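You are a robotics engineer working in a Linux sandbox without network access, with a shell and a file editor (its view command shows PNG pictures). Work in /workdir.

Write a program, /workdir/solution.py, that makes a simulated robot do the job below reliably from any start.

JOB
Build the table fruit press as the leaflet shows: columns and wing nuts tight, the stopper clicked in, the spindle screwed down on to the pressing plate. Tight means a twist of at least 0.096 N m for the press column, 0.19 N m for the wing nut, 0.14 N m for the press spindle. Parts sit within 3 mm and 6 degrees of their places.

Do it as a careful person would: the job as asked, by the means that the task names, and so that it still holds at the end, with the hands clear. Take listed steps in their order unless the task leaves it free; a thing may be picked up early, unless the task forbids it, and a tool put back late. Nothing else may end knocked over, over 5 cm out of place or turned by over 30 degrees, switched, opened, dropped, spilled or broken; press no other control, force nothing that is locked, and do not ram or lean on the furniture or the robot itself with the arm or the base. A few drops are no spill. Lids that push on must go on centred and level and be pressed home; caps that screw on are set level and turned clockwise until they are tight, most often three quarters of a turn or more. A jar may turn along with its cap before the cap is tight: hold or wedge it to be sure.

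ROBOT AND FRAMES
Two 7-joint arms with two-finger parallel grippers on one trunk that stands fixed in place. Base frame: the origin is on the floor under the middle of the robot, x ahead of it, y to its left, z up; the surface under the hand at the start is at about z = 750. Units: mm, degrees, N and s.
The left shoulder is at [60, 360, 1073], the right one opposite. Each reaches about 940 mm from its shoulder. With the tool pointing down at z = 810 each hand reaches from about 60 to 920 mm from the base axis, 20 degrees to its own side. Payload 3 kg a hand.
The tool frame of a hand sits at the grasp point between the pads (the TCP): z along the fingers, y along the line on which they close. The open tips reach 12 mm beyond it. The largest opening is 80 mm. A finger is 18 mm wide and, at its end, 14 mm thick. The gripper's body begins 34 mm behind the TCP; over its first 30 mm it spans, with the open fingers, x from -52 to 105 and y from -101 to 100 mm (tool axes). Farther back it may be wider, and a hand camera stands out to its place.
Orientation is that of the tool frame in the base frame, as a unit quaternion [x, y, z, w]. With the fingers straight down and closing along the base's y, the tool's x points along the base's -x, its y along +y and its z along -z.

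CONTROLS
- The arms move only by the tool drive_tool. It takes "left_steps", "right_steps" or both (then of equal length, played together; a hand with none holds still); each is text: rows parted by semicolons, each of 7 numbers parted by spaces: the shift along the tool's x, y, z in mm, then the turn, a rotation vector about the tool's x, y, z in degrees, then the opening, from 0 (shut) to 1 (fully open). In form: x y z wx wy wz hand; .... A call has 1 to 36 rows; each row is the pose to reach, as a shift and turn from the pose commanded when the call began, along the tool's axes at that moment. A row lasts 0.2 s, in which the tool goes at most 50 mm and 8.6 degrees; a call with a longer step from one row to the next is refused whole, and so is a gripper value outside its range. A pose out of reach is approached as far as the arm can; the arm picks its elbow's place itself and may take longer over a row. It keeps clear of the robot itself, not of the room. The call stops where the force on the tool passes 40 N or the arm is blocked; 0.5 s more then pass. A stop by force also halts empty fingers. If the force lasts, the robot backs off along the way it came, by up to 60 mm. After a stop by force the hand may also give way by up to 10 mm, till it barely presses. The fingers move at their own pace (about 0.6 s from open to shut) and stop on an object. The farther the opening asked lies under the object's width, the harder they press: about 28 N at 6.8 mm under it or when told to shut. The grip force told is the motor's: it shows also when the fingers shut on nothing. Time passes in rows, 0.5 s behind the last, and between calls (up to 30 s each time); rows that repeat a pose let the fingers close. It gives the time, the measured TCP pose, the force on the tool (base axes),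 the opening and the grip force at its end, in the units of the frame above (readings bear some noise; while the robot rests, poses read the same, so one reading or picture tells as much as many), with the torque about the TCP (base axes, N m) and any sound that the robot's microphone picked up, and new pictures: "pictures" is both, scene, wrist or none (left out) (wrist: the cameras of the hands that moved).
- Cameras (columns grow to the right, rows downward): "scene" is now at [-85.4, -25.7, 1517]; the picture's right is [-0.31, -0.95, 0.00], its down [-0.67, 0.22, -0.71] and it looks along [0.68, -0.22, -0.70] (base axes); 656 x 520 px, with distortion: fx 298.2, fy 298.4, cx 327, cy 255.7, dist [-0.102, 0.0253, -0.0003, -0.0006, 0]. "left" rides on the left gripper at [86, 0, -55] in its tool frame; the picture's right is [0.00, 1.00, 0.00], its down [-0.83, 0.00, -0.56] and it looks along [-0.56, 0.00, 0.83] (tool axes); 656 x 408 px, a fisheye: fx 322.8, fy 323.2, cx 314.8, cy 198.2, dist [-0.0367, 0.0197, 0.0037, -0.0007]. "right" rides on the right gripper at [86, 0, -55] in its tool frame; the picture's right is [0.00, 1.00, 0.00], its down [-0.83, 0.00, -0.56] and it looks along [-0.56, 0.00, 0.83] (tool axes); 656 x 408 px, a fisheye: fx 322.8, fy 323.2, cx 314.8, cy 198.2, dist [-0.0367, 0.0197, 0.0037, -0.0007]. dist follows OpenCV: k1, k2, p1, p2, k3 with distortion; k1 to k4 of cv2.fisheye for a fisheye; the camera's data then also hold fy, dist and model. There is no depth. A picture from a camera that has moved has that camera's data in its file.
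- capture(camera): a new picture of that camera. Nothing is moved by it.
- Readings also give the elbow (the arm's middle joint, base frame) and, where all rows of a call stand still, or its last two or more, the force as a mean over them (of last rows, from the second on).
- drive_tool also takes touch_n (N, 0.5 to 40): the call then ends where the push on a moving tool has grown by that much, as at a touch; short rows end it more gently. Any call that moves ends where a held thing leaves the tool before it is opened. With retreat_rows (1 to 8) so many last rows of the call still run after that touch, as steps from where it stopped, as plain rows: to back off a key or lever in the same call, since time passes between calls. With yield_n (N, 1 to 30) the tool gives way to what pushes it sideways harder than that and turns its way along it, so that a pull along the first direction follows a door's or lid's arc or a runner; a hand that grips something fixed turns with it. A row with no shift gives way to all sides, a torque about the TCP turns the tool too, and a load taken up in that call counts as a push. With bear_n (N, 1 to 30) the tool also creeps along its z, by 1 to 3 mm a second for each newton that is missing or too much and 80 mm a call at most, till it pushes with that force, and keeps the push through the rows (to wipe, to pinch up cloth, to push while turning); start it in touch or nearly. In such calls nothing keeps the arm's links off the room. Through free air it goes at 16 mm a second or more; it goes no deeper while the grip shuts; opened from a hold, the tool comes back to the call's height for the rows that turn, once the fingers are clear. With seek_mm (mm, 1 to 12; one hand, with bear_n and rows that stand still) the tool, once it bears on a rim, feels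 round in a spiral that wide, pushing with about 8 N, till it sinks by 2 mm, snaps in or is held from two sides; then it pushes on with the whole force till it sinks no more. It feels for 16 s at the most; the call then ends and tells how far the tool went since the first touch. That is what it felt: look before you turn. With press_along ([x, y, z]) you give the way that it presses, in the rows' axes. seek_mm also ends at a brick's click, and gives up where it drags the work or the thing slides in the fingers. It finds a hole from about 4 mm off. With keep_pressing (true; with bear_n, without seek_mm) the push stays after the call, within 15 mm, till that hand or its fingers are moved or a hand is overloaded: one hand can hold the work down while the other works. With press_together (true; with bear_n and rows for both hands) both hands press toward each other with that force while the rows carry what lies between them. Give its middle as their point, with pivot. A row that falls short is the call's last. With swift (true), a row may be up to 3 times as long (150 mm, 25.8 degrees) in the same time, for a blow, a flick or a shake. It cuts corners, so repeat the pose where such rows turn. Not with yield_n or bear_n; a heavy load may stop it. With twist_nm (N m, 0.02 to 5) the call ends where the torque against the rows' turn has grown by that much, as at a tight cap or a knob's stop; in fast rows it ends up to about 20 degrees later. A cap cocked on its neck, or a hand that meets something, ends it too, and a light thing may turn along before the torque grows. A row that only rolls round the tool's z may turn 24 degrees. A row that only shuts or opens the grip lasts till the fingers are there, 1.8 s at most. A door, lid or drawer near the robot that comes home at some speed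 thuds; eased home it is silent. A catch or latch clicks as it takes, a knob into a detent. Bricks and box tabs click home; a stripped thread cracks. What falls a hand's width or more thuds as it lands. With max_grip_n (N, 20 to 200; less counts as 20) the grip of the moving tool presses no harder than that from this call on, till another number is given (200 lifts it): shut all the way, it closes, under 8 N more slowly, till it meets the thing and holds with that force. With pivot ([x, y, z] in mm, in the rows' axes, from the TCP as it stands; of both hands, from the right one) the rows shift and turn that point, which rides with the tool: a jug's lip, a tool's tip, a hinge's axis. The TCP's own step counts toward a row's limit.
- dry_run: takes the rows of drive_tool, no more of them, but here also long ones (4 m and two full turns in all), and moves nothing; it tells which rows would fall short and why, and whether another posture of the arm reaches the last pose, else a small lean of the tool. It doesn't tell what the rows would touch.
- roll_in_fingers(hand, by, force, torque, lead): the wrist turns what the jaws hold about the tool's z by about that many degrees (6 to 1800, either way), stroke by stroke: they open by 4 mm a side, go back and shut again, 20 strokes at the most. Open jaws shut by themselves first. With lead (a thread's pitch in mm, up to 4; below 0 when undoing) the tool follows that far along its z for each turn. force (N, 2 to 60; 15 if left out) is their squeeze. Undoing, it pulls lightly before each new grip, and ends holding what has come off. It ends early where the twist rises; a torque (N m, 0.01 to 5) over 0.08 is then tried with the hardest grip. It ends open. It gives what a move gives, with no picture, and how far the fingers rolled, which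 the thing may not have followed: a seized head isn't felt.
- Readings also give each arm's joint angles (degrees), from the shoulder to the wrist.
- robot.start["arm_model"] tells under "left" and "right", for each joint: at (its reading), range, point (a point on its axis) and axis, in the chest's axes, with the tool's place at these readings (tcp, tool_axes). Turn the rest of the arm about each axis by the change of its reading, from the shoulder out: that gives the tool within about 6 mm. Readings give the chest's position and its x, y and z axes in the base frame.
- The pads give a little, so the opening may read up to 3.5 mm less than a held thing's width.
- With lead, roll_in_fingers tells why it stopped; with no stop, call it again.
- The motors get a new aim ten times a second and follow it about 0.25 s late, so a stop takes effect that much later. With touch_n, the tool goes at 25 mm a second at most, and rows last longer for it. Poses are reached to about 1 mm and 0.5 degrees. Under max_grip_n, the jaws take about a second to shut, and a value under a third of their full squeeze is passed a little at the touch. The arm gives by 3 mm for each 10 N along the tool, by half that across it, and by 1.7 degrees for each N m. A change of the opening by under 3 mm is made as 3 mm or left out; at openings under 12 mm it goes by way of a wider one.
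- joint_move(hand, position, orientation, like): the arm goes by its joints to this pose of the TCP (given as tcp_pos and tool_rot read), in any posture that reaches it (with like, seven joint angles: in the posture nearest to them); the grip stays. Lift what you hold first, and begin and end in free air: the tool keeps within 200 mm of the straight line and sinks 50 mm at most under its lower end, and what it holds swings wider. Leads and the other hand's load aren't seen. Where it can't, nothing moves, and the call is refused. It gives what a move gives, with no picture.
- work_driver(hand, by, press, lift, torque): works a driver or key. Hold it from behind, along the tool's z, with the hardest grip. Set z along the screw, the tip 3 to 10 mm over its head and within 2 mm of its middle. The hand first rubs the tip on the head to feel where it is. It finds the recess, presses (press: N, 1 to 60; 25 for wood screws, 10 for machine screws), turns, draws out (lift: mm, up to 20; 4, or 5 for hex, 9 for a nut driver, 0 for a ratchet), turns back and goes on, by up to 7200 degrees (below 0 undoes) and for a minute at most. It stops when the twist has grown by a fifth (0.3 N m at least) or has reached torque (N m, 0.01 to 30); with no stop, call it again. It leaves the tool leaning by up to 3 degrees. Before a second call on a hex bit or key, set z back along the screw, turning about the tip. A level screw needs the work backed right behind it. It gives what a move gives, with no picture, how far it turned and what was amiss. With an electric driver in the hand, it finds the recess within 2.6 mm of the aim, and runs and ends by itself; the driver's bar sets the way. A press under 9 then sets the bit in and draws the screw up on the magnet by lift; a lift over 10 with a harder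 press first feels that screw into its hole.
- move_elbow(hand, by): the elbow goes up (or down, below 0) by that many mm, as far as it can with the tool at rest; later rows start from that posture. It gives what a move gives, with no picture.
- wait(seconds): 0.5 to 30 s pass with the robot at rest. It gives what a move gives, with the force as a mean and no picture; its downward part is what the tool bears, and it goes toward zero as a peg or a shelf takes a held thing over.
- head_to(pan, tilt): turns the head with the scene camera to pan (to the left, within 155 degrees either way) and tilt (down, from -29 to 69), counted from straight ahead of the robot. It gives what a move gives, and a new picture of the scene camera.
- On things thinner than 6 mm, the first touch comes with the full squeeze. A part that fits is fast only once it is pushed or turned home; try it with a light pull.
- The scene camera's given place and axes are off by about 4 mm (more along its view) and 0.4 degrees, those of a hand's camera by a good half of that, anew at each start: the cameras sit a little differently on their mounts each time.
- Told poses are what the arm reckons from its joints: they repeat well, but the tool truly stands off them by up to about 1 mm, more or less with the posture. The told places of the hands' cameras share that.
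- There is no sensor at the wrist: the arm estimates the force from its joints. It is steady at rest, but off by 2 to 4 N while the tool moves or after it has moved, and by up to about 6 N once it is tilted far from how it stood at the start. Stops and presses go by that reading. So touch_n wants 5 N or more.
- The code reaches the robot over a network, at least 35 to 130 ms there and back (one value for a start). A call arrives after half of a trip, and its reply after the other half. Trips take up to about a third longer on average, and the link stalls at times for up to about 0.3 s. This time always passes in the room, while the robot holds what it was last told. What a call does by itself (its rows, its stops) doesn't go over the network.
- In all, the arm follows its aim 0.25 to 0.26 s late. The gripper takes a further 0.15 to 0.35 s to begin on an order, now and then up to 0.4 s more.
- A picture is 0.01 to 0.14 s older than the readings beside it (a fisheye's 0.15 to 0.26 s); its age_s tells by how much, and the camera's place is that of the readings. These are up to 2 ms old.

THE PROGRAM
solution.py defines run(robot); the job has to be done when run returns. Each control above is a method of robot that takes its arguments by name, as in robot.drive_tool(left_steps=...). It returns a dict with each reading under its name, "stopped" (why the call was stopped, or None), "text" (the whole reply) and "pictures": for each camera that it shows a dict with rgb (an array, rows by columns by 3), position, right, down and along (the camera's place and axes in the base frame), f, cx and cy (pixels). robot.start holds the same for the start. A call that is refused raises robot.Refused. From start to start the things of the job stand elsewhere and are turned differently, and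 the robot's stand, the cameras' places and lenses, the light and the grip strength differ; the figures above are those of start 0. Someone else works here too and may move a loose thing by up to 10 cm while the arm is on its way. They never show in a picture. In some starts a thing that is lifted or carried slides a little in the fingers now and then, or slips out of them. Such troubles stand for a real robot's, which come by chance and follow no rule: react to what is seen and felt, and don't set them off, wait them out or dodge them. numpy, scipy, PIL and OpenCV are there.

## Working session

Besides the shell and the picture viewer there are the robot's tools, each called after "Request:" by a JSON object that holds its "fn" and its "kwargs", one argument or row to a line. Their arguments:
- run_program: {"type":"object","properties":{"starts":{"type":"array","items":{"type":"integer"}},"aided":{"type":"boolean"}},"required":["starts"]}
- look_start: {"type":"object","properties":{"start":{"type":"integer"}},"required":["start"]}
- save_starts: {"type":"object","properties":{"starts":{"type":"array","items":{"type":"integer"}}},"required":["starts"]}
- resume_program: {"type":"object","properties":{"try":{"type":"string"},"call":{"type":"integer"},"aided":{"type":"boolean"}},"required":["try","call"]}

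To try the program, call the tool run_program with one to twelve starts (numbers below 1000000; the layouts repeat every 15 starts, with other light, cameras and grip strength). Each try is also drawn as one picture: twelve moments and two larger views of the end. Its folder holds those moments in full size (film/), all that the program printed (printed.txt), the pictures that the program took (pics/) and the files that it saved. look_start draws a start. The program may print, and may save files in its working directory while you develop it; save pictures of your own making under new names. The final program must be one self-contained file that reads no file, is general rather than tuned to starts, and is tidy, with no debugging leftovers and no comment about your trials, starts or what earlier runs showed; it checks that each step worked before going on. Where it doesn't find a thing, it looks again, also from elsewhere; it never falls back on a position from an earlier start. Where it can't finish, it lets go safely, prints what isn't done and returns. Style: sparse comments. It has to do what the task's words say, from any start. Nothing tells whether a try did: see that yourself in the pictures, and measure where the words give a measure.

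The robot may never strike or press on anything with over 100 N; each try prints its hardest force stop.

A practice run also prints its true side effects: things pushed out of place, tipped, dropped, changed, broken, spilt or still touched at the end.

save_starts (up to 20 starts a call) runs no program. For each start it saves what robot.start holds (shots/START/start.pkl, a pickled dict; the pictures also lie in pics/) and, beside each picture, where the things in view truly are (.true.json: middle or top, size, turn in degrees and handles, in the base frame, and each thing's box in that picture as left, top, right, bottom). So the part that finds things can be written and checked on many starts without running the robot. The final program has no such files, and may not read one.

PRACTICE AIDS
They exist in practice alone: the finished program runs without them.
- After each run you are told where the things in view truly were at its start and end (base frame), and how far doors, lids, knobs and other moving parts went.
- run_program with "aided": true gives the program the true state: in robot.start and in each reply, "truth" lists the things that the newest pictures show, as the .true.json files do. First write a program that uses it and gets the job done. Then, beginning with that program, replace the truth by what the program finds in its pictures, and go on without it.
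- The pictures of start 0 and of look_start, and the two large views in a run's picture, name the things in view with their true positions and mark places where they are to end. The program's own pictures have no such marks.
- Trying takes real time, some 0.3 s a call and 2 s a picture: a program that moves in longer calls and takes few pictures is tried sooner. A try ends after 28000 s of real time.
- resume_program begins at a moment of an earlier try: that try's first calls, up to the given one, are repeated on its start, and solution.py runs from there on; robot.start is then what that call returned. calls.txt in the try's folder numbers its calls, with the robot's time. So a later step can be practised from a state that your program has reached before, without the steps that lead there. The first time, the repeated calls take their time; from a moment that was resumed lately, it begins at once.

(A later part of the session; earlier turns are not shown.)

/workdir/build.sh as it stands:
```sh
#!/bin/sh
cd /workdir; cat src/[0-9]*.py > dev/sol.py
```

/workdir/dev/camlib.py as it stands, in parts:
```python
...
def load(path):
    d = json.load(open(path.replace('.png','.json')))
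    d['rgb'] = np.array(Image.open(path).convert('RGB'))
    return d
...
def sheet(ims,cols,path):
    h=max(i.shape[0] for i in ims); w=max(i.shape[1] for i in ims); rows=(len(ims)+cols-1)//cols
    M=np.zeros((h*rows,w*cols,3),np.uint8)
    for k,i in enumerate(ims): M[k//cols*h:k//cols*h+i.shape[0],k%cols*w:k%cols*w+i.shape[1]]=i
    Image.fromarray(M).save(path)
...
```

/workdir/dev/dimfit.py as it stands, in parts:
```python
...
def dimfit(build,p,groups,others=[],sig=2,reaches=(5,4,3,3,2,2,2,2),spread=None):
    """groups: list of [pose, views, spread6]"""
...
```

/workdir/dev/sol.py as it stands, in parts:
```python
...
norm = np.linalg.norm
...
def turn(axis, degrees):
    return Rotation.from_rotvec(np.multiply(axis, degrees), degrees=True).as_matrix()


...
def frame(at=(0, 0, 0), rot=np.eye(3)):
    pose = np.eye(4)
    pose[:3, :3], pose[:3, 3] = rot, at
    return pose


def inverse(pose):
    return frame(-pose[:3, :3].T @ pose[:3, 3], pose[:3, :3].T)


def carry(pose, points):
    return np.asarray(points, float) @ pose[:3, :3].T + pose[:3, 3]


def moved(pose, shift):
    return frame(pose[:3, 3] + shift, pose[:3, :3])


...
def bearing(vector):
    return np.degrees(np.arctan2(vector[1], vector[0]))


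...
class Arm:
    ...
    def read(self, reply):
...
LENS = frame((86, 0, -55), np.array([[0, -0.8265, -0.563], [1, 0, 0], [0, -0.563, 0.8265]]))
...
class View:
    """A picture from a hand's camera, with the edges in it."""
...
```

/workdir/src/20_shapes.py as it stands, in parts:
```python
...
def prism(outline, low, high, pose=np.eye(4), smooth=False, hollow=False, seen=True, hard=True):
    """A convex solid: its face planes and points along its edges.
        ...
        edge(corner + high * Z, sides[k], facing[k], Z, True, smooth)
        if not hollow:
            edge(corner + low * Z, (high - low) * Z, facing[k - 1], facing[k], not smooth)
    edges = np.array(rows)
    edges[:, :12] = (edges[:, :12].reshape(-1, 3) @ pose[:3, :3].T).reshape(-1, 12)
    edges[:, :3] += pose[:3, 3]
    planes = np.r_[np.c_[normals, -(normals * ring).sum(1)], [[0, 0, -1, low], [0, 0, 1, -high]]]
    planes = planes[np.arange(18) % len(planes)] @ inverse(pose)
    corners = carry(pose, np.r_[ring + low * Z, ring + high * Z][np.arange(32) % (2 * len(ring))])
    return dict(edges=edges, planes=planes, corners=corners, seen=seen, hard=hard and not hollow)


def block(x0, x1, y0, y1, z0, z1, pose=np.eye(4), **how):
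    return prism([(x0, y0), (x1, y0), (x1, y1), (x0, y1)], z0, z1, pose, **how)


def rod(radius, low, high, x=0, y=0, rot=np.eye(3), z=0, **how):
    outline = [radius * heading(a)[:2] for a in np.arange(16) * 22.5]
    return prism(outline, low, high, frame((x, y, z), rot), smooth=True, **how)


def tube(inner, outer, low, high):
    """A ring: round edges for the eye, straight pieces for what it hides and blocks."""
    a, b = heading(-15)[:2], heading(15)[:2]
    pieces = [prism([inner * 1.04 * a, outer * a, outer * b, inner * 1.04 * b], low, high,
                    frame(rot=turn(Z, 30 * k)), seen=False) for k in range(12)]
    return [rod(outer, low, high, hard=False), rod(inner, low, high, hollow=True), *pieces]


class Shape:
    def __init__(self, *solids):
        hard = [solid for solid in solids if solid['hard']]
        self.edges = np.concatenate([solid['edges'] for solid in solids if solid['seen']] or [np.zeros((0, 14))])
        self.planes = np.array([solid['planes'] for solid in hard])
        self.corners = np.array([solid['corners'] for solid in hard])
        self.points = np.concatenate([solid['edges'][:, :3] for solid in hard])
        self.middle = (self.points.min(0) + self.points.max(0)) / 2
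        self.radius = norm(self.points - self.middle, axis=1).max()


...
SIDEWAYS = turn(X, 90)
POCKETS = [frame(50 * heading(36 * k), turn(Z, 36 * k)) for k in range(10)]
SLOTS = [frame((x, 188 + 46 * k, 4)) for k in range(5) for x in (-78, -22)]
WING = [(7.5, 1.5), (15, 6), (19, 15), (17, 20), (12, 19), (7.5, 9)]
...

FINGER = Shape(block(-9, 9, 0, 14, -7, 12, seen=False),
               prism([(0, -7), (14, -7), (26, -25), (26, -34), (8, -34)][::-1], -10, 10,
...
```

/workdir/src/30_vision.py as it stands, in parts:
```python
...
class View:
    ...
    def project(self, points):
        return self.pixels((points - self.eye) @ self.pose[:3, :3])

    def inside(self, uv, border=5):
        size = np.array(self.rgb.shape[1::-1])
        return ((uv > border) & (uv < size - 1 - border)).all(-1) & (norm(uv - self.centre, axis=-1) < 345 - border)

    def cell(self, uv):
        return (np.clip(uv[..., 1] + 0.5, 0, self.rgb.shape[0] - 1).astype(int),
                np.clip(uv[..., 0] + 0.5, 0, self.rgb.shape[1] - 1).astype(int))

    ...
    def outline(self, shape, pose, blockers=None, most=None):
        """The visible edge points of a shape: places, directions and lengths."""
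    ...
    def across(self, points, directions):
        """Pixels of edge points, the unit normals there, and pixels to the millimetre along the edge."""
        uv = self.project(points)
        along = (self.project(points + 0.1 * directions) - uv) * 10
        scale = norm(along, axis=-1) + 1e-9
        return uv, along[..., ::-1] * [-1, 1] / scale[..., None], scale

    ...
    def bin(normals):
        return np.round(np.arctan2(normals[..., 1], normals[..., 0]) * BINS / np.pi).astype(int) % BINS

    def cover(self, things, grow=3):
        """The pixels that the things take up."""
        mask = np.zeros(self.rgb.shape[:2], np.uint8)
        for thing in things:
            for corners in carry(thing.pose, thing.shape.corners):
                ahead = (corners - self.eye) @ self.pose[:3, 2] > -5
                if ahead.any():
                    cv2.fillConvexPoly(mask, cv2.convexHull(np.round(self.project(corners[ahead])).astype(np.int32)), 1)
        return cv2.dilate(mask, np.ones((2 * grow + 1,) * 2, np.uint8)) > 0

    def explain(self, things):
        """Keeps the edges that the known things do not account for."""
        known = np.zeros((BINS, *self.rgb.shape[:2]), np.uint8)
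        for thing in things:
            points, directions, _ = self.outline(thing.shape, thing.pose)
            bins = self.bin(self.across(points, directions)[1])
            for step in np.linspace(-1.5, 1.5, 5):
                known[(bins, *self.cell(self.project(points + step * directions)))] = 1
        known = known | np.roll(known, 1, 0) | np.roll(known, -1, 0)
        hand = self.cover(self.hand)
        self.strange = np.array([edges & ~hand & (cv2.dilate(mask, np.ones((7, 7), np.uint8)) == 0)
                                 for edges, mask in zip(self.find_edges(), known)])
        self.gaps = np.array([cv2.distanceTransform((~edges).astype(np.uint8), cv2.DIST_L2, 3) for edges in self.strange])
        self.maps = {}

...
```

View /workdir/v.png

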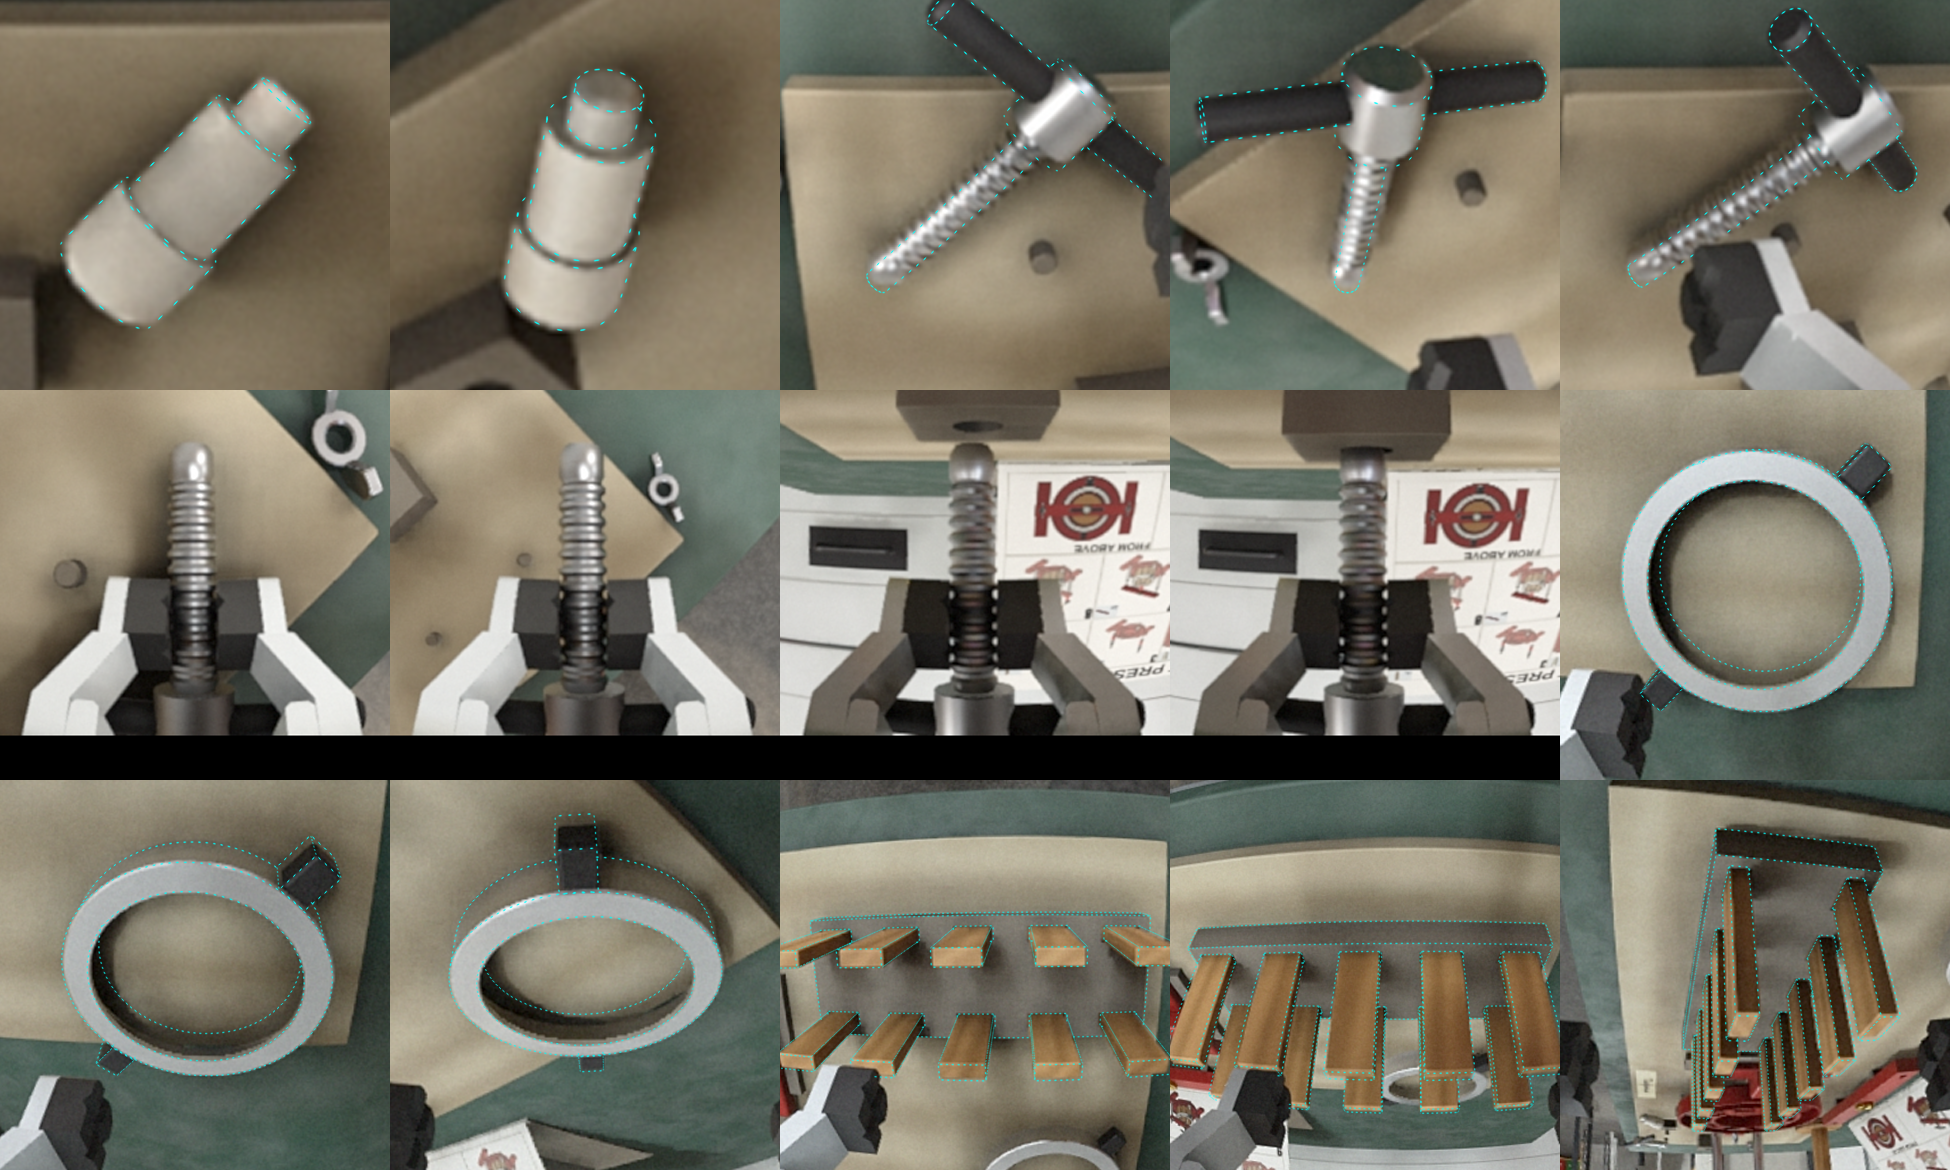

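```bash
cd /workdir
ls runs/010_start5/pics | grep png | tr '\n' ' '; cat > dev/t5.py <<'E'
from dl import *
fs=sorted(glob.glob('/workdir/runs/010_start5/pics/*.png'))
fs=[f for f in fs if '000_left' not in f and '000_right' not in f]
for f in fs:
    v=View(camlib.load(f)); t=v.told@inverse(LENS); print(f[-14:],t[:3,3],t[:3,2],bearing(-t[:3,0]).round())
sheet([cv2.resize(camlib.load(f)['rgb'],(492,306),interpolation=cv2.INTER_AREA) for f in fs],4,'/workdir/v.png')
E
python dev/t5.py
```

```text
000_left.png 000_right.png 000_scene.png 002_left.png 003_left.png 005_left.png 006_left.png 007_left.png 009_left.png 012_right.png 013_right.png 015_right.png 016_right.png 018_right.png 019_right.png 020_right.png 022_right.png /000_scene.png [ -39.35   -9.2  1425.62] [ 0.99 -0.07 -0.15] 176.0
s/002_left.png [770.36 232.85 952.6 ] [-0.08  0.   -1.  ] 0.0
s/003_left.png [808.49 251.07 881.01] [ 0.  0. -1.] -45.0
s/005_left.png [678.81 122.13 954.27] [-0.03  0.17 -0.99] -80.0
s/006_left.png [686.47 119.23 954.73] [-0.26  0.   -0.97] -0.0
s/007_left.png [674.31 109.23 953.22] [-0.04 -0.07 -1.  ] 60.0
s/009_left.png [687.3  -17.94 961.3 ] [-0.  0. -1.] -45.0
/012_right.png [ 686.64 -159.04  936.55] [ 0. -0. -1.] 0.0
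/013_right.png [ 727.25 -140.35  924.11] [-0.05 -0.17 -0.98] 75.0
/015_right.png [ 723.62 -197.43  951.91] [-0.05  0.17 -0.99] -75.0
/016_right.png [ 712.77 -269.61  973.41] [-0.37 -0.   -0.93] -0.0
/018_right.png [ 671.01 -439.76 1001.49] [-0.42 -0.   -0.91] -0.0
/019_right.png [ 771.5  -449.8   966.74] [-0.18 -0.   -0.98] -0.0
/020_right.png [ 744.07 -360.43  969.82] [-0.04  0.26 -0.97] -80.0
/022_right.png [ 744.56 -519.19  969.4 ] [-0.05 -0.26 -0.97] 80.0
```

View /workdir/v.png

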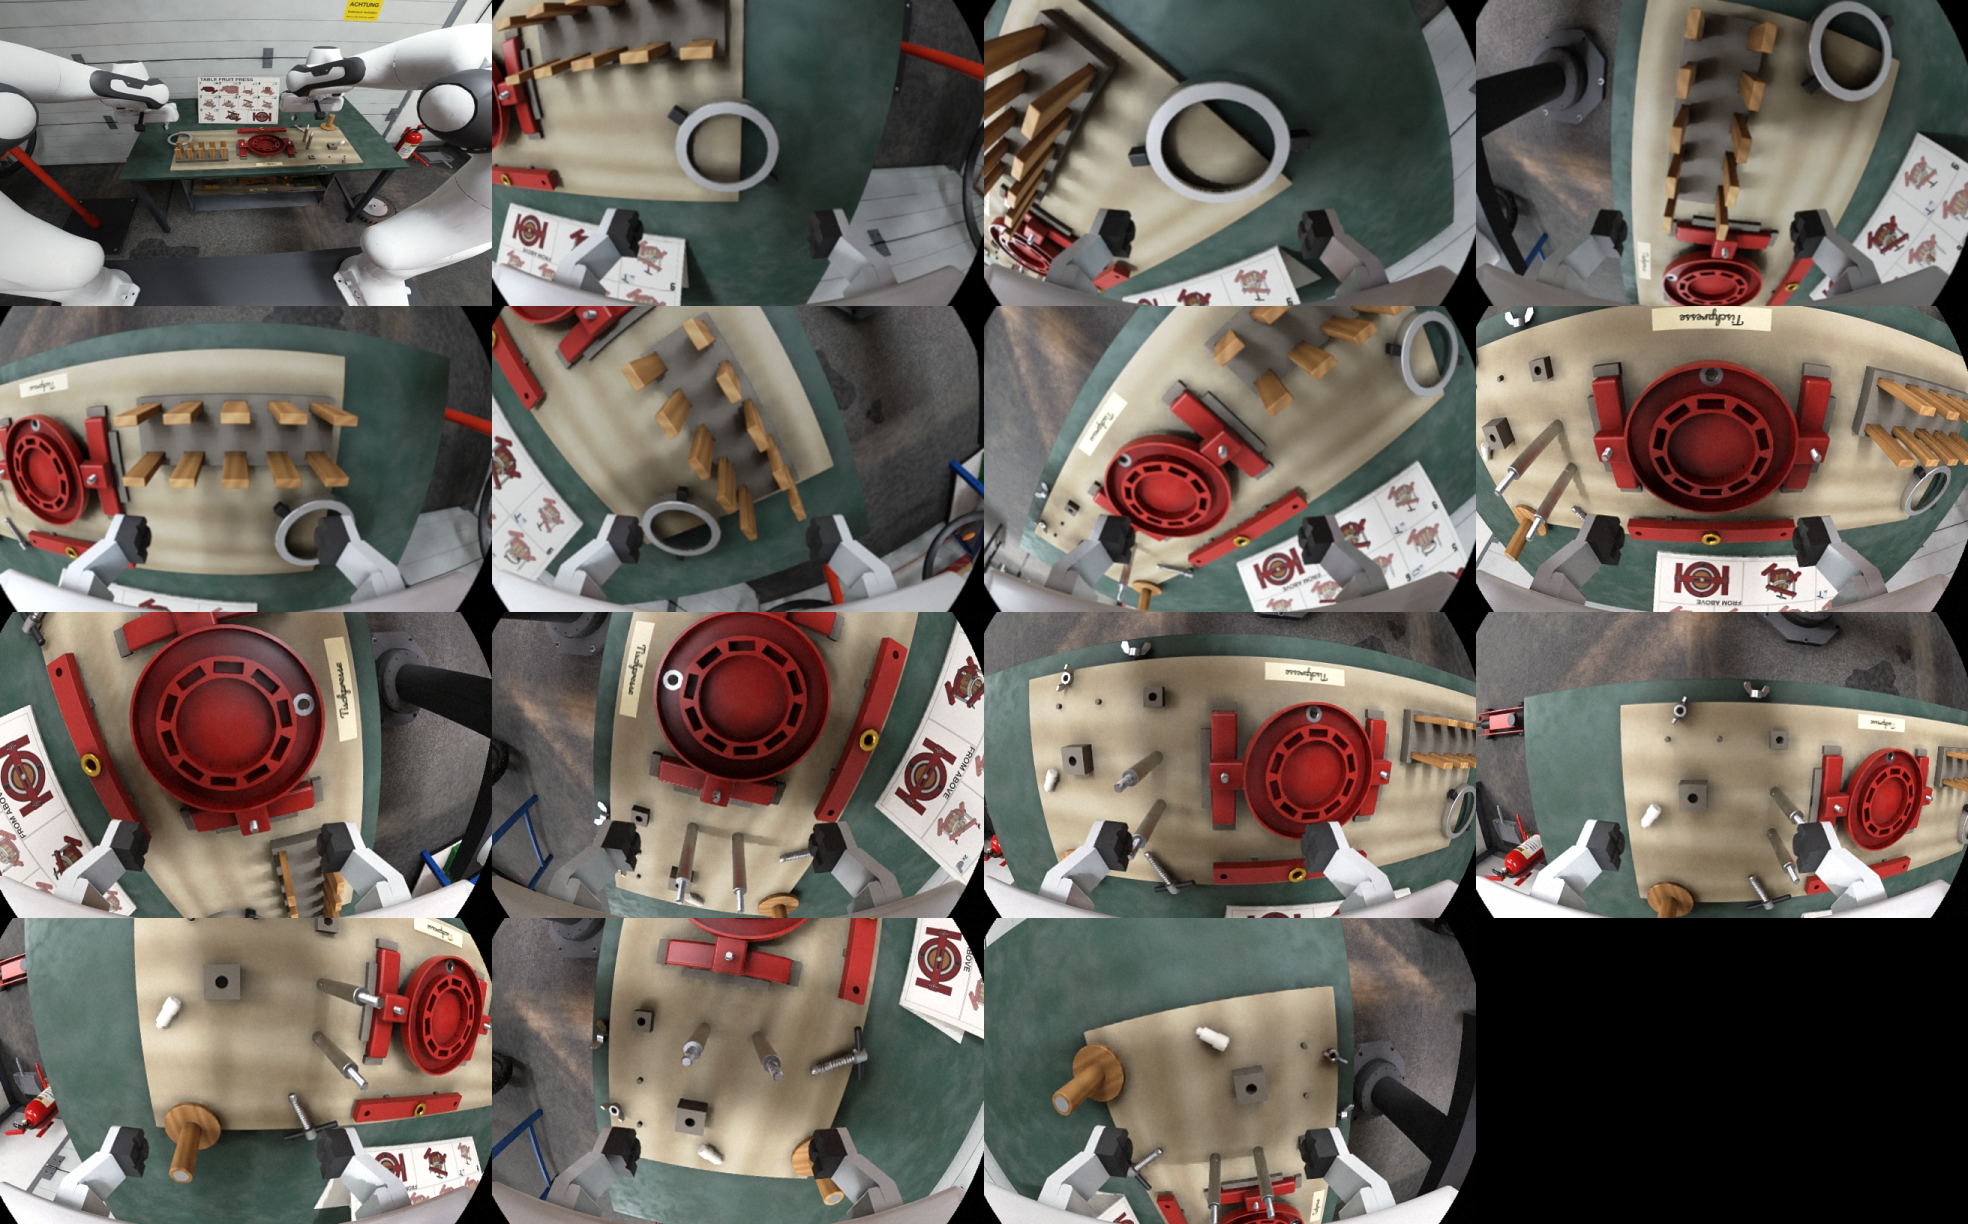

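```bash
cd /workdir && for s in 15 45 60; do echo == $s; grep -E '^(V|col|tw|tight|hard|seek|nut|sp |regrip|slow|plate|bar)' runs/011_start$s/printed.txt | grep -v slow | sed -E 's/\[ *[-0-9.]+ +[-0-9.]+ +([0-9.]+) *\] yaw/\1 yaw/' | cut -c1-150 | awk 'NR<=8 || NR>=19' | head -48; done
```

```text
== 15
V 0
col touch 65 14.9 899.3 yaw 199.6 gap 15.1 39.5 F [ 0.5 -1.7 -1.6] Tz -0.13 ["stopped in row 5 (right hand): the force on the tool changed by as much 
tw 97 18.2 898.5 yaw -100.7 gap 15.4 21.0 F [-1.2  2.1 -4.1] Tz 0.02 []
tw 154 28.8 897.8 yaw -100.6 gap 15.1 19.0 F [1.6 0.9 0. ] Tz -0.09 []
tw 205 39.1 896.7 yaw -100.6 gap 15.4 17.5 F [1.3 3.1 0.7] Tz 0.0 []
tw 253 49.3 896.9 yaw -100.4 gap 15.4 20.0 F [-3.1 -1.4  2.1] Tz -0.01 []
tw 292 58.2 897. yaw -100.3 gap 15.4 18.9 F [-0.4  0.1 -1. ] Tz 0.03 []
tight 521 96.9 896.3 yaw 59.5 gap 25.5 0.0 F [ 2.3  0.  -0.9] Tz -0.08 ['fingers rolled: 500.0', 'strokes: 4']
seek 1895 334.0 865.7 yaw -18.8 gap 8.1 40.1 F [ 6.9 -0.5  6.5] Tz -0.01 ['the right tool went since the first touch: [-1.1, -0.6, -1.6]']
plate 2181 394.9 871.4 yaw 45.1 gap 27.8 40.1 F [ 1.3 -0.5  1. ] Tz 0.08 ["stopped in row 20 (right hand): the force on the tool changed by as much as
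bar 2261 411.6 904.8 yaw 89.7 gap 0.0 29.6 F [ 0.7 -1.   1. ] Tz 0.07 []
nut 2289 420.6 775.4 yaw 89.7 gap 15.9 39.6 F [ 1.6 -1.2 -0.3] Tz -0.07 []
nut touch 2321 427.3 936.8 yaw 135.0 gap 15.9 40.1 F [ 1.3 -0.3 -0.6] Tz -0.04 ["stopped in row 5 (right hand): the force on the tool changed by as mu
seek 2373 433.7 933. yaw 135.1 gap 15.9 39.8 F [ 2.1  1.3 -0.2] Tz 0.01 ['the right tool went since the first touch: [-0.3, -0.2, 0.0]', 'stopped in r
tw 2391 436.0 932.4 yaw -44.4 gap 15.9 40.1 F [ 0.5  2.3 -3.5] Tz -0.01 []
tw 2434 444.2 931.4 yaw -45.0 gap 15.9 39.7 F [ 1.   4.2 -1. ] Tz -0.12 []
tw 2476 451.9 930.9 yaw -45.0 gap 15.9 40.1 F [0.7 2.2 0.3] Tz 0.0 []
tw 2516 460.1 931. yaw -45.2 gap 15.9 39.7 F [-0.2  2.8  0.1] Tz -0.14 []
tw 2554 468.2 929.9 yaw -45.4 gap 15.9 40.2 F [ 0.1  1.  -0.2] Tz -0.12 []
tw 2599 476.9 928.9 yaw -45.0 gap 15.9 39.7 F [-0.5  3.9 -0.3] Tz -0.05 []
tw 2644 485.7 929.2 yaw -45.0 gap 15.9 39.2 F [-0.8  1.8  1. ] Tz -0.14 []
tw 2690 494.3 928.1 yaw -45.2 gap 15.9 39.9 F [-0.7  1.5 -0.8] Tz -0.04 []
tw 2741 503.9 927.7 yaw -45.3 gap 15.9 40.1 F [-1.   3.9 -0.3] Tz 0.05 []
tw 2793 513.9 926.9 yaw -45.3 gap 15.9 40.2 F [-0.4  2.8 -1.2] Tz -0.01 []
tw 2835 522.5 926.4 yaw -45.4 gap 15.9 39.9 F [-0.9  2.7 -1.4] Tz -0.04 []
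tw 2884 532.1 925.8 yaw -45.2 gap 15.4 39.5 F [ 1.6  0.9 -0.9] Tz -0.17 []
tw 2917 539.9 925.9 yaw 101.8 gap 15.7 39.8 F [ 0.2 -0.6  0.3] Tz 0.78 ['stopped in row 7 (right hand): the torque grew by the amount asked; the comma
seek 3101 572.7 811.9 yaw 0.2 gap 11.0 39.8 F [1.4 1.1 0.8] Tz -0.37 ['the right tool went since the first touch: [-1.6, 0.8, -21.3]', 'stopped in row
regrip 3139 579.9 837.8 yaw 90.2 gap 19.4 40.3 F [ 1.5 -0.6  0.2] Tz 0.12 []
sp touch 3163 585.8 966.1 yaw 140.0 gap 19.4 40.3 F [0.4 0.6 0.1] Tz -0.09 []
tw 3170 588.4 964.4 yaw -39.7 gap 19.4 39.8 F [ 1.1  0.5 -0.5] Tz -0.06 []
tw 3210 596.1 963.7 yaw -40.4 gap 18.6 39.9 F [-0.1 -2.6  3.8] Tz 0.04 []
tw 3247 604.3 961.8 yaw -40.3 gap 18.8 40.0 F [ 0.2 -1.4  4.6] Tz -0.12 []
tw 3286 612.6 960.3 yaw -40.2 gap 18.8 40.3 F [-1.3 -2.4  4.7] Tz -0.16 []
tw 3334 621.4 958.1 yaw -40.5 gap 18.8 40.2 F [ 1.1 -2.1  4.9] Tz -0.01 []
tw 3382 631.0 956.2 yaw -40.2 gap 19.4 39.5 F [ 1.1 -0.8  3.6] Tz -0.07 []
tw 3421 640.2 954.3 yaw -40.1 gap 19.4 40.0 F [ 2.4 -0.3  2. ] Tz 0.03 []
tw 3461 648.8 953.2 yaw -40.0 gap 19.4 40.0 F [ 0.5 -1.4  3.1] Tz 0.05 []
tw 3514 658.6 952.3 yaw -40.0 gap 19.4 40.0 F [ 1.3 -0.5  0.5] Tz -0.16 []
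tw 3564 667.5 951.5 yaw -40.1 gap 19.4 40.1 F [-1.  -0.7  1.9] Tz -0.14 []
tw 3599 676.1 969.8 yaw -39.6 gap 0.0 30.7 F [ 1.7 -0.8 -1.9] Tz -0.08 []
tw 3615 684.6 969.2 yaw -39.8 gap 0.0 31.8 F [ 0.2 -0.9 -0.5] Tz -0.09 []
== 45
V 3
col touch 50 11.7 899.2 yaw 199.6 gap 15.1 36.6 F [-0.1 -0.1  1. ] Tz 0.03 ["stopped in row 5 (right hand): the force on the tool changed by as much a
tw 79 14.9 898.2 yaw -100.5 gap 15.1 36.0 F [-0.3  0.  -2.7] Tz 0.14 []
tw 129 24.3 897.4 yaw -100.6 gap 15.1 35.5 F [ 0.7  2.3 -0.6] Tz 0.01 []
tw 184 34.6 896.1 yaw -100.4 gap 15.1 35.7 F [ 0.9  0.  -0.1] Tz -0.02 []
tight 321 69.7 895.5 yaw 15.7 gap 25.2 0.1 F [ 0.   0.4 -0.1] Tz -0.04 ['fingers rolled: 239.0', 'strokes: 4', 'stopped: the twist at the wrist rose t
hard 355 75.8 895.5 yaw -24.1 gap 25.7 0.2 F [-1.3 -0.7 -0.5] Tz -0.11 ['fingers rolled: 40.0', 'strokes: 1']
hard 406 82.4 895.5 yaw -64.3 gap 25.5 0.0 F [ 0.4 -0.3 -0.6] Tz 0.01 ['fingers rolled: 40.0', 'strokes: 1']
seek 2094 368.3 881.3 yaw 91.2 gap 8.3 35.6 F [ 4.8 -3.6  7.1] Tz -0.01 ['the right tool went since the first touch: [0.0, 2.4, -1.7]']
plate 2165 385.2 871.2 yaw 44.9 gap 27.8 36.6 F [ 1.8 -0.1 -0.5] Tz 0.12 ["stopped in row 20 (right hand): the force on the tool changed by as much as
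bar 2276 399.4 913. yaw 90.0 gap 29.9 35.7 F [ 0.2 -0.1 -3.2] Tz 0.09 ["stopped in row 11 (right hand): the force on the tool changed by as much as wa
nut 2303 406.0 775.2 yaw 89.8 gap 16.1 35.5 F [ 0.8 -0.3 -0.1] Tz -0.01 []
nut touch 2333 411.8 933.3 yaw 135.0 gap 16.1 35.9 F [ 0.3 -0.9  0.1] Tz 0.09 ["stopped in row 6 (right hand): the force on the tool changed by as muc
tw 2351 414.0 932.6 yaw -44.3 gap 16.1 36.2 F [ 0.2  0.4 -3.4] Tz 0.26 []
tw 2386 421.4 932.3 yaw -45.0 gap 16.1 36.7 F [-2.9  0.7  0.7] Tz -0.1 []
tw 2429 429.2 931.7 yaw -45.3 gap 16.1 35.6 F [ 0.  -0.7 -0.6] Tz 0.07 []
tw 2468 437.1 930.5 yaw -45.0 gap 16.1 35.9 F [-3.2  1.1 -0.7] Tz -0.11 []
tw 2509 445.1 930.5 yaw -44.8 gap 16.1 36.5 F [ 0.5  0.7 -0.2] Tz -0.02 []
tw 2561 454.2 929.4 yaw -45.2 gap 16.1 36.5 F [-2.1  0.   0. ] Tz -0.01 []
tw 2607 462.5 929.4 yaw -45.0 gap 16.1 35.7 F [-2.9 -1.4 -0.7] Tz 0.0 []
tw 2660 472.1 928.5 yaw -44.8 gap 16.1 36.0 F [-0.2  0.3 -0.1] Tz -0.17 []
tw 2701 480.3 927.7 yaw -45.2 gap 16.1 36.3 F [-2.9  0.2  0.9] Tz 0.0 []
tw 2745 488.9 927.6 yaw -45.0 gap 16.1 35.9 F [0.5 0.5 1. ] Tz 0.09 []
tw 2796 498.1 926.5 yaw -45.3 gap 16.1 35.8 F [-3.2  0.9  0.6] Tz -0.1 []
tw 2848 507.3 925.9 yaw -44.9 gap 16.1 35.9 F [-0.3 -3.6 -1.2] Tz -0.15 []
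tw 2884 515.0 926.1 yaw 89.6 gap 15.3 35.9 F [-0.3  1.  -0.6] Tz -0.09 ['stopped in row 7 (right hand): the torque grew by the amount asked; the comma
seek 3125 549.3 815.8 yaw 0.1 gap 11.2 36.0 F [ 0.1 -1.2  0.9] Tz 0.22 ['the right tool went since the first touch: [-0.9, -0.5, -17.7]', 'stopped in 
regrip 3158 556.0 837.7 yaw 90.2 gap 19.8 36.1 F [-0.1  0.1 -0.5] Tz 0.01 []
sp touch 3191 562.4 973.5 yaw 140.0 gap 19.2 35.8 F [1.3 0.6 1. ] Tz 0.13 ["stopped in row 8 (right hand): the force on the tool changed by as much as
tw 3210 564.5 971.4 yaw -39.3 gap 19.2 36.1 F [ 0.3 -0.7 -0.7] Tz 0.05 []
tw 3241 572.1 969. yaw -40.0 gap 19.2 36.1 F [-0.4 -0.6  0.9] Tz 0.04 []
tw 3277 580.0 967.6 yaw -40.1 gap 19.2 36.1 F [-0.7  0.9  0.7] Tz 0.04 []
tw 3323 589.1 965.1 yaw -39.9 gap 19.2 36.2 F [ 0.9 -1.3  0.1] Tz 0.05 []
tw 3368 598.2 963.8 yaw -39.9 gap 19.0 35.5 F [ 0.6 -0.3  0.4] Tz -0.07 []
tw 3413 606.9 961. yaw -40.1 gap 19.2 35.9 F [1.1 0.1 0.4] Tz -0.03 []
tw 3467 616.0 959.8 yaw -39.9 gap 19.0 36.3 F [-0.4 -0.5  0.3] Tz -0.01 []
tw 3523 625.0 958.1 yaw -39.6 gap 19.0 36.2 F [1.2 1.3 0.5] Tz 0.14 []
tw 3556 632.4 959.2 yaw 127.6 gap 19.5 36.0 F [ 1.9 -2.7  0.6] Tz 0.52 ['stopped in row 6 (right hand): the torque grew by the amount asked; the comma
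== 60
V 3
col touch 59 13.9 899.3 yaw 199.6 gap 15.2 31.7 F [ 1.4  1.  -2.1] Tz 0.14 ["stopped in row 5 (right hand): the force on the tool changed by as much a
tw 84 17.2 898.1 yaw -100.7 gap 15.2 31.7 F [ 2.   1.3 -5.5] Tz 0.11 []
tw 140 28.4 897.4 yaw -100.4 gap 15.2 32.5 F [ 1.5  1.7 -0.9] Tz 0.09 []
tw 191 38.6 896.3 yaw -100.6 gap 15.2 31.8 F [0.3 1.7 0.6] Tz 0.08 []
tight 354 68.0 895.3 yaw 78.7 gap 25.3 0.0 F [ 0.9  0.4 -0.3] Tz 0.1 ['fingers rolled: 163.0', 'strokes: 4', 'stopped: the twist at the wrist rose to 
hard 401 74.7 895.3 yaw 38.6 gap 25.8 0.0 F [-0.3  1.1  0.3] Tz -0.03 ['fingers rolled: 40.0', 'strokes: 1']
hard 448 80.8 895.3 yaw -1.3 gap 25.4 0.0 F [ 0.5  0.2 -1. ] Tz 0.08 ['fingers rolled: 40.0', 'strokes: 1']
seek 1619 272.7 891.2 yaw 17.0 gap 8.3 31.5 F [0.3 2.7 6.4] Tz 0.02 ['the right tool went since the first touch: [2.7, 0.0, -1.0]']
seek 1957 327.2 880.5 yaw 53.9 gap 9.1 31.5 F [-0.2  4.9  6.7] Tz -0.05 ['the right tool went since the first touch: [-0.4, -2.2, -2.4]']
seek 2163 359.5 881. yaw 126.9 gap 8.3 32.3 F [1.5 1.8 7.8] Tz 0.02 ['the right tool went since the first touch: [1.2, -1.7, -2.4]']
seek 2389 389.4 867.4 yaw 91.5 gap 9.0 31.7 F [-0.1  0.2 -0.5] Tz 0.09 ['the right tool went since the first touch: [1.6, 3.4, -22.0]', 'stopped in ro
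plate 2448 403.1 872.7 yaw 44.9 gap 27.7 32.2 F [ 1.3  0.4 -0.6] Tz 0.1 ["stopped in row 20 (right hand): the force on the tool changed by as much as 
bar 2513 414.2 913.6 yaw 90.0 gap 29.9 32.1 F [ 0.9  0.5 -3.3] Tz 0.05 ["stopped in row 11 (right hand): the force on the tool changed by as much as w
nut 2543 422.6 775.7 yaw 90.0 gap 16.2 32.1 F [ 0.9  1.5 -0.8] Tz 0.01 []
nut touch 2568 427.0 933.6 yaw 134.8 gap 16.2 31.8 F [ 1.2  0.8 -1.4] Tz 0.1 ["stopped in row 6 (right hand): the force on the tool changed by as much
tw 2586 429.2 933. yaw -44.4 gap 16.2 31.9 F [ 1.   1.  -2.4] Tz 0.11 []
tw 2625 437.4 931.9 yaw -45.0 gap 16.2 31.8 F [ 1.8  0.9 -1.7] Tz 0.09 []
tw 2664 446.8 931.6 yaw -44.9 gap 16.2 32.2 F [ 1.1  1.2 -1.2] Tz 0.17 []
tw 2701 455.9 931. yaw -45.1 gap 16.2 32.3 F [ 1.7  0.8 -2.8] Tz 0.13 []
tw 2743 464.9 930.6 yaw -45.0 gap 16.2 32.4 F [ 1.2  0.3 -1. ] Tz 0.13 []
tw 2791 474.9 929.9 yaw -45.0 gap 16.2 31.3 F [ 1.   0.2 -0.8] Tz 0.19 []
tw 2850 486.1 929. yaw -45.1 gap 16.2 32.8 F [ 1.5  1.  -0.6] Tz 0.06 []
tw 2899 495.9 928.5 yaw -45.2 gap 16.2 31.7 F [ 1.2  1.3 -3.5] Tz 0.04 []
tw 2943 505.1 928.5 yaw -45.3 gap 16.2 31.6 F [ 0.9  0.8 -0.2] Tz -0.02 []
tw 2995 514.7 927.7 yaw -45.0 gap 16.2 31.6 F [ 1.2  0.8 -0.8] Tz 0.09 []
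tw 3047 524.0 926.6 yaw -45.0 gap 16.2 32.1 F [ 0.8  1.4 -0.2] Tz 0.06 []
tw 3095 534.3 926.3 yaw -45.0 gap 15.7 32.2 F [ 1.9  0.6 -0.5] Tz 0.04 []
tw 3125 541.7 925.8 yaw 100.6 gap 15.2 32.2 F [ 1.9  1.1 -0.4] Tz 0.3 ['stopped in row 7 (right hand): the torque grew by the amount asked; the comman
seek 3329 575.6 812.2 yaw 0.4 gap 11.2 32.0 F [ 1.1 -0.1 -0.4] Tz 0.2 ['the right tool went since the first touch: [-0.8, -0.7, -21.3]', 'stopped in r
regrip 3363 582.5 837.7 yaw 90.2 gap 19.5 32.5 F [ 1.5  0.3 -0.5] Tz -0.02 []
sp touch 3396 589.8 972.9 yaw 140.0 gap 19.4 32.3 F [ 1.4  0.1 -1. ] Tz 0.13 ["stopped in row 8 (right hand): the force on the tool changed by as much
tw 3418 592.2 970.8 yaw -39.5 gap 19.4 32.6 F [ 0.8  0.5 -0.7] Tz 0.13 []
tw 3455 599.5 969.2 yaw -40.4 gap 19.4 32.2 F [ 3.4 -0.6  0.7] Tz 0.08 []
tw 3492 607.1 966.5 yaw -39.9 gap 19.4 31.7 F [ 1.2 -0.9  0.1] Tz 0.01 []
tw 3533 614.6 964.8 yaw -39.9 gap 19.4 31.9 F [ 0.2  0.7 -0.9] Tz 0.02 []
tw 3583 622.9 962.9 yaw -39.9 gap 19.4 31.9 F [ 2.2  0.  -0.6] Tz 0.04 []
tw 3628 631.2 961. yaw -39.9 gap 19.4 31.7 F [ 1.1 -0.3 -0.9] Tz 0.02 []
tw 3671 639.6 959. yaw -39.9 gap 19.4 32.1 F [ 0.9  2.7 -1.5] Tz 0.13 []
tw 3728 648.7 957.2 yaw -39.4 gap 19.4 32.1 F [ 3.6 -0.1 -1.1] Tz 0.35 []
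tw 3760 655.9 958.8 yaw 127.4 gap 19.5 31.5 F [ 1.5  0.1 -1.1] Tz 0.53 ['stopped in row 6 (right hand): the torque grew by the amount asked; the comma
```

```bash
cd /workdir && python - <<'E'
import re
s=open('src/20_shapes.py').read()
s=s.replace("""    corners = carry(pose, np.r_[ring + low * Z, ring + high * Z][np.arange(32) % (2 * len(ring))])
    return dict(edges=edges, planes=planes, corners=corners, seen=seen, hard=hard and not hollow)""",
"""    return dict(edges=edges, planes=planes, seen=seen, hard=hard and not hollow)""")
s=s.replace("""        self.corners = np.array([solid['corners'] for solid in hard])
        self.points = np.concatenate([solid['edges'][:, :3] for solid in hard])
""","""        self.pieces = [solid['edges'][:, :3] for solid in hard]
        self.points = np.concatenate(self.pieces)
""")
a=s.index('WING = ')
s=s[:a]+'''WING = [(7, 1.5), (19.4, 13), (18.7, 20.4), (12, 20.2), (7, 9)]

BASE = Shape(
    *tube(82, 85, 18, 40), *tube(42, 59.6, 24, 40), rod(82, 18, 24, seen=False),
    *[block(-4.6, 4.6, -11.6, 11.6, 24, 40, pocket, hollow=True) for pocket in POCKETS],
    *[block(-69.7, 69.7, y - 13.5, y + 13.5, 0, 17.6) for y in (-105, 105)],
    *[block(-15.4, 15.4, y - 18.5, y + 18.5, 17.6, 35.4) for y in (-102.6, 102.6)],
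    *[rod(3.8, 35.4, 49.5, 0, y) for y in (-105, 105)],
    rod(10, 23, 24.5, -71), rod(5.3, 24, 24.5, -71, hollow=True))
BOARD = Shape(
    block(-140, 190, -410, 410, -12, 0),
    block(-102, -78, -202, -178, 0, 12.3), rod(5, 0, 12.3, -90, -190, hollow=True),
    block(-33.3, 3.3, -323.3, -286.7, 0, 26), rod(6.2, 0, 26, -15, -305, hollow=True),
    *[rod(3.5, 0, 8, x, y) for x, y in ((-90, -270), (-90, -340), (-15, -190), (50, -190))],
    *[block(135, 165, y - 5, y + 5, 0, 10) for y in (-50, 50)],
    *[block(x - 6, x + 6, y - 14.7, y + 14.7, 0, 8.7) for x in (-77, 77) for y in (-105, 105)],
    *[block(-49.5, 49.5, y - 6, y + 6, 0, 8.7) for y in (-127, 127)],
    block(-89.6, -10.4, 170, 390, 0, 17.5),
    *[block(-4.8, 4.8, -12, 12, 0, 13.5, slot, hollow=True) for slot in SLOTS])
LABEL = Shape(block(-132, -108, -55, 55, 0, 0.3))
TABLE = Shape(block(0, 700, -800, 800, -40, 0))
LEAFLET = Shape(block(0, 4, -215, 215, 0, 300, frame(rot=turn(Y, 27))))

STOPPER = Shape(rod(4.7, 0, 7), rod(7.7, 7, 25), rod(9, 25, 38.4))
COLUMN = Shape(rod(8, 0, 97), rod(4, 97, 127))
SLAT = Shape(block(-4.3, 4.3, -11.5, 11.5, 0, 84.5))
HOOP = Shape(rod(58.2, 0, 18.8, hard=False), rod(46.4, 16, 18.8, hollow=True), *tube(46.4, 60, 0, 18.8)[2:],
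             block(58.2, 77, -6.6, 6.6, 0, 19), block(-77, -58.2, -6.6, 6.6, 0, 19))
PLATE = Shape(rod(40.5, 0, 12), rod(14, 12, 98.5))
BAR = Shape(block(-15, 15, -120, 120, 0, 18), rod(13, 18, 22), rod(6.5, 0, 22, hollow=True),
            *[rod(4.5, 0, 18, 0, y, hollow=True) for y in (-105, 105)])
NUT = Shape(rod(8.3, 0, 10.1), rod(4, 0, 10.1, hollow=True),
            *[prism(WING, -1.75, 1.75, frame(rot=turn(Z, a) @ SIDEWAYS)) for a in (0, 180)])
SPINDLE = Shape(rod(5, 0, 60), rod(10, 60, 79.5), rod(4.8, -41, 41, rot=turn(Y, 90), z=71.7))

'''+s[s.index('FINGER = '):]
open('src/20_shapes.py','w').write(s)

s=open('src/30_vision.py').read()
a=s.index('        for thing in things:\n            for corners in'); b=s.index("        return cv2.dilate(mask, np.ones((2 * grow")
s=s[:a]+'''        for thing in things:
            for piece in thing.shape.pieces:
                points = carry(thing.pose, piece)
                uv = self.project(points[(points - self.eye) @ self.pose[:3, 2] > -5])
                if len(uv):
                    cv2.fillConvexPoly(mask, cv2.convexHull(np.round(uv).astype(np.int32)), 1)
'''+s[b:]
s=s.replace("hand = self.cover(self.hand)","hidden = self.cover(self.hand + [thing for thing in things if thing.shape in (LABEL, LEAFLET)])")
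s=s.replace("edges & ~hand &","edges & ~hidden &")
s+='''

def sweep(shape, pose, shifts, views, blur):
    """How well the pictures bear out a shape at each of the shifts."""
    good, shown = np.zeros(len(shifts)), 40
    for view in views:
        points, directions, lengths = view.outline(shape, pose, np.zeros((0, 18, 4)), int(50 + shape.radius))
        if len(points):
            _, normals, scale = view.across(points, directions)
            uv = view.project(points + shifts[:, None])
            support = view.support(blur * view.focal[0] / norm(points - view.eye, axis=1).mean())
            good += (support[(view.bin(normals), *view.cell(uv))] * view.inside(uv)) @ (lengths * scale)
            shown += lengths @ scale
    return good / shown


def grid(xs, ys):
    return np.stack(np.meshgrid(xs, ys, [0.0], indexing='ij'), -1).reshape(-1, 3)


def slide(shape, pose, shifts, yaws, views, blur):
    """The best of the poses that are shifted and turned from the given one."""
    turned = [frame(pose[:3, 3], turn(Z, yaw) @ pose[:3, :3]) for yaw in yaws]
    scores = np.array([sweep(shape, one, shifts, views, blur) for one in turned])
    yaw, shift = np.unravel_index(scores.argmax(), scores.shape)
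    return moved(turned[yaw], shifts[shift])


def red_disc(view, height):
    """Where a picture shows a red disc like the press's tray near that height, and how clearly."""
    xs, ys = np.arange(350, 1050, 5), np.arange(-650, 650, 5)
    points = grid(xs, ys) + height * Z
    uv = view.project(points)
    red, green, blue = view.rgb[view.cell(uv)].T
    shown = view.inside(uv) & ((points - view.eye) @ view.pose[:3, 2] > 0)
    mask = ((red > 1.7 * green + 5) & (red > 1.5 * blue) & shown).reshape(len(xs), len(ys)).astype(np.float32)
    radius = 5 * norm(np.mgrid[-26:27, -26:27], axis=0)
    disc, ring = radius < 85, (radius > 100) & (radius < 130)
    score = cv2.filter2D(mask, -1, disc / disc.sum() - 0.5 * ring / ring.sum())
    return points[score.argmax()], score.max()
'''
open('src/30_vision.py','w').write(s)
E
sh build.sh; cat > dev/t6.py <<'E'
from dl import *
import pickle
for k in range(15):
    st=pickle.load(open('/workdir/shots/%d/start.pkl'%k,'rb'))
    tr=json.load(open('/workdir/shots/%d/pics/000_scene.true.json'%k))['things']
    c=[np.array(t['centre'])-[150,0,0] for t in tr if t['name']=='cross bar']
    p,s=red_disc(View(st['pictures']['scene']),795)
    print(k,p,round(s,2),c and (p-c[0])[:2], st['left_tcp_pos'],st['right_tcp_pos'],st['head pan, tilt'] if 'head pan, tilt' in st else '')
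print(st.keys())
E
python dev/t6.py
```

```text
0 [ 635. -230.  795.] 0.84 [  5. -20.] [579.3, 162.6, 1099.9] [537.2, -344.1, 1044.3] [-18.1, 44.4]
1 [620. -50. 795.] 0.82 [-10.  10.] [467.0, 261.7, 1050.4] [552.7, -262.7, 1060.5] [-7.9, 46.0]
2 [ 625. -120.  795.] 0.84 [ -5. -10.] [502.0, 265.3, 1084.6] [597.7, -247.5, 1037.3] [-7.5, 45.4]
3 [ 630. -170.  795.] 0.84 [  0. -10.] [534.6, 170.2, 1090.6] [603.5, -345.9, 1057.6] [-7.1, 44.3]
4 [ 620. -220.  795.] 0.84 [-10. -10.] [559.4, 120.3, 1017.2] [480.3, -289.1, 1119.4] [-12.9, 43.9]
5 [ 735. -170.  795.] 0.84 [  5. -10.] [614.9, 265.0, 1020.2] [600.6, -269.1, 1059.9] [-4.2, 43.0]
6 [ 625. -125.  795.] 0.83 [ -5. -15.] [488.8, 186.2, 1050.1] [579.1, -194.6, 1116.6] [-4.7, 45.8]
7 [620. -75. 795.] 0.82 [-10. -15.] [462.4, 263.3, 1118.7] [600.5, -212.0, 1014.4] [-2.9, 46.9]
8 [ 635. -120.  795.] 0.84 [  5. -10.] [601.5, 190.3, 1091.6] [608.6, -246.0, 1038.1] [-9.1, 45.4]
9 [ 620. -180.  795.] 0.84 [-10. -20.] [523.5, 110.0, 1105.0] [475.9, -321.6, 1099.3] [-8.9, 44.9]
10 [635. -70. 795.] 0.83 [  5. -10.] [504.7, 175.5, 1080.9] [538.5, -182.4, 1100.2] [-1.5, 47.0]
11 [ 625. -130.  795.] 0.83 [ -5. -20.] [595.4, 176.6, 1069.8] [472.4, -249.6, 1020.4] [-12.2, 37.6]
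12 [630. -75. 795.] 0.83 [  0. -15.] [527.4, 275.9, 1092.3] [536.0, -217.4, 1036.7] [-6.0, 45.3]
13 [670.   0. 795.] 0.83 [-10.  10.] [495.8, 298.2, 1041.1] [561.9, -177.8, 1041.4] [-5.1, 46.0]
14 [ 665. -175.  795.] 0.85 [-15. -15.] [626.3, 227.5, 1111.8] [597.9, -341.8, 1089.1] [-5.5, 42.2]
dict_keys(['stopped', 'text', 'time', 'left_tcp_pos', 'left_tool_rot', 'left_ft_force', 'left_ft_torque', 'left_finger_gap', 'left_gripper_force', 'left_joint angles', 'left_elbow', 'right_tcp_pos', 'right_tool_rot', 'right_ft_force', 'right_ft_torque', 'right_finger_gap', 'right_gripper_force', 'right_joint angles', 'right_elbow', 'chest position', 'chest axes', 'head pan, tilt', 'pictures', 'arm_model'])
```

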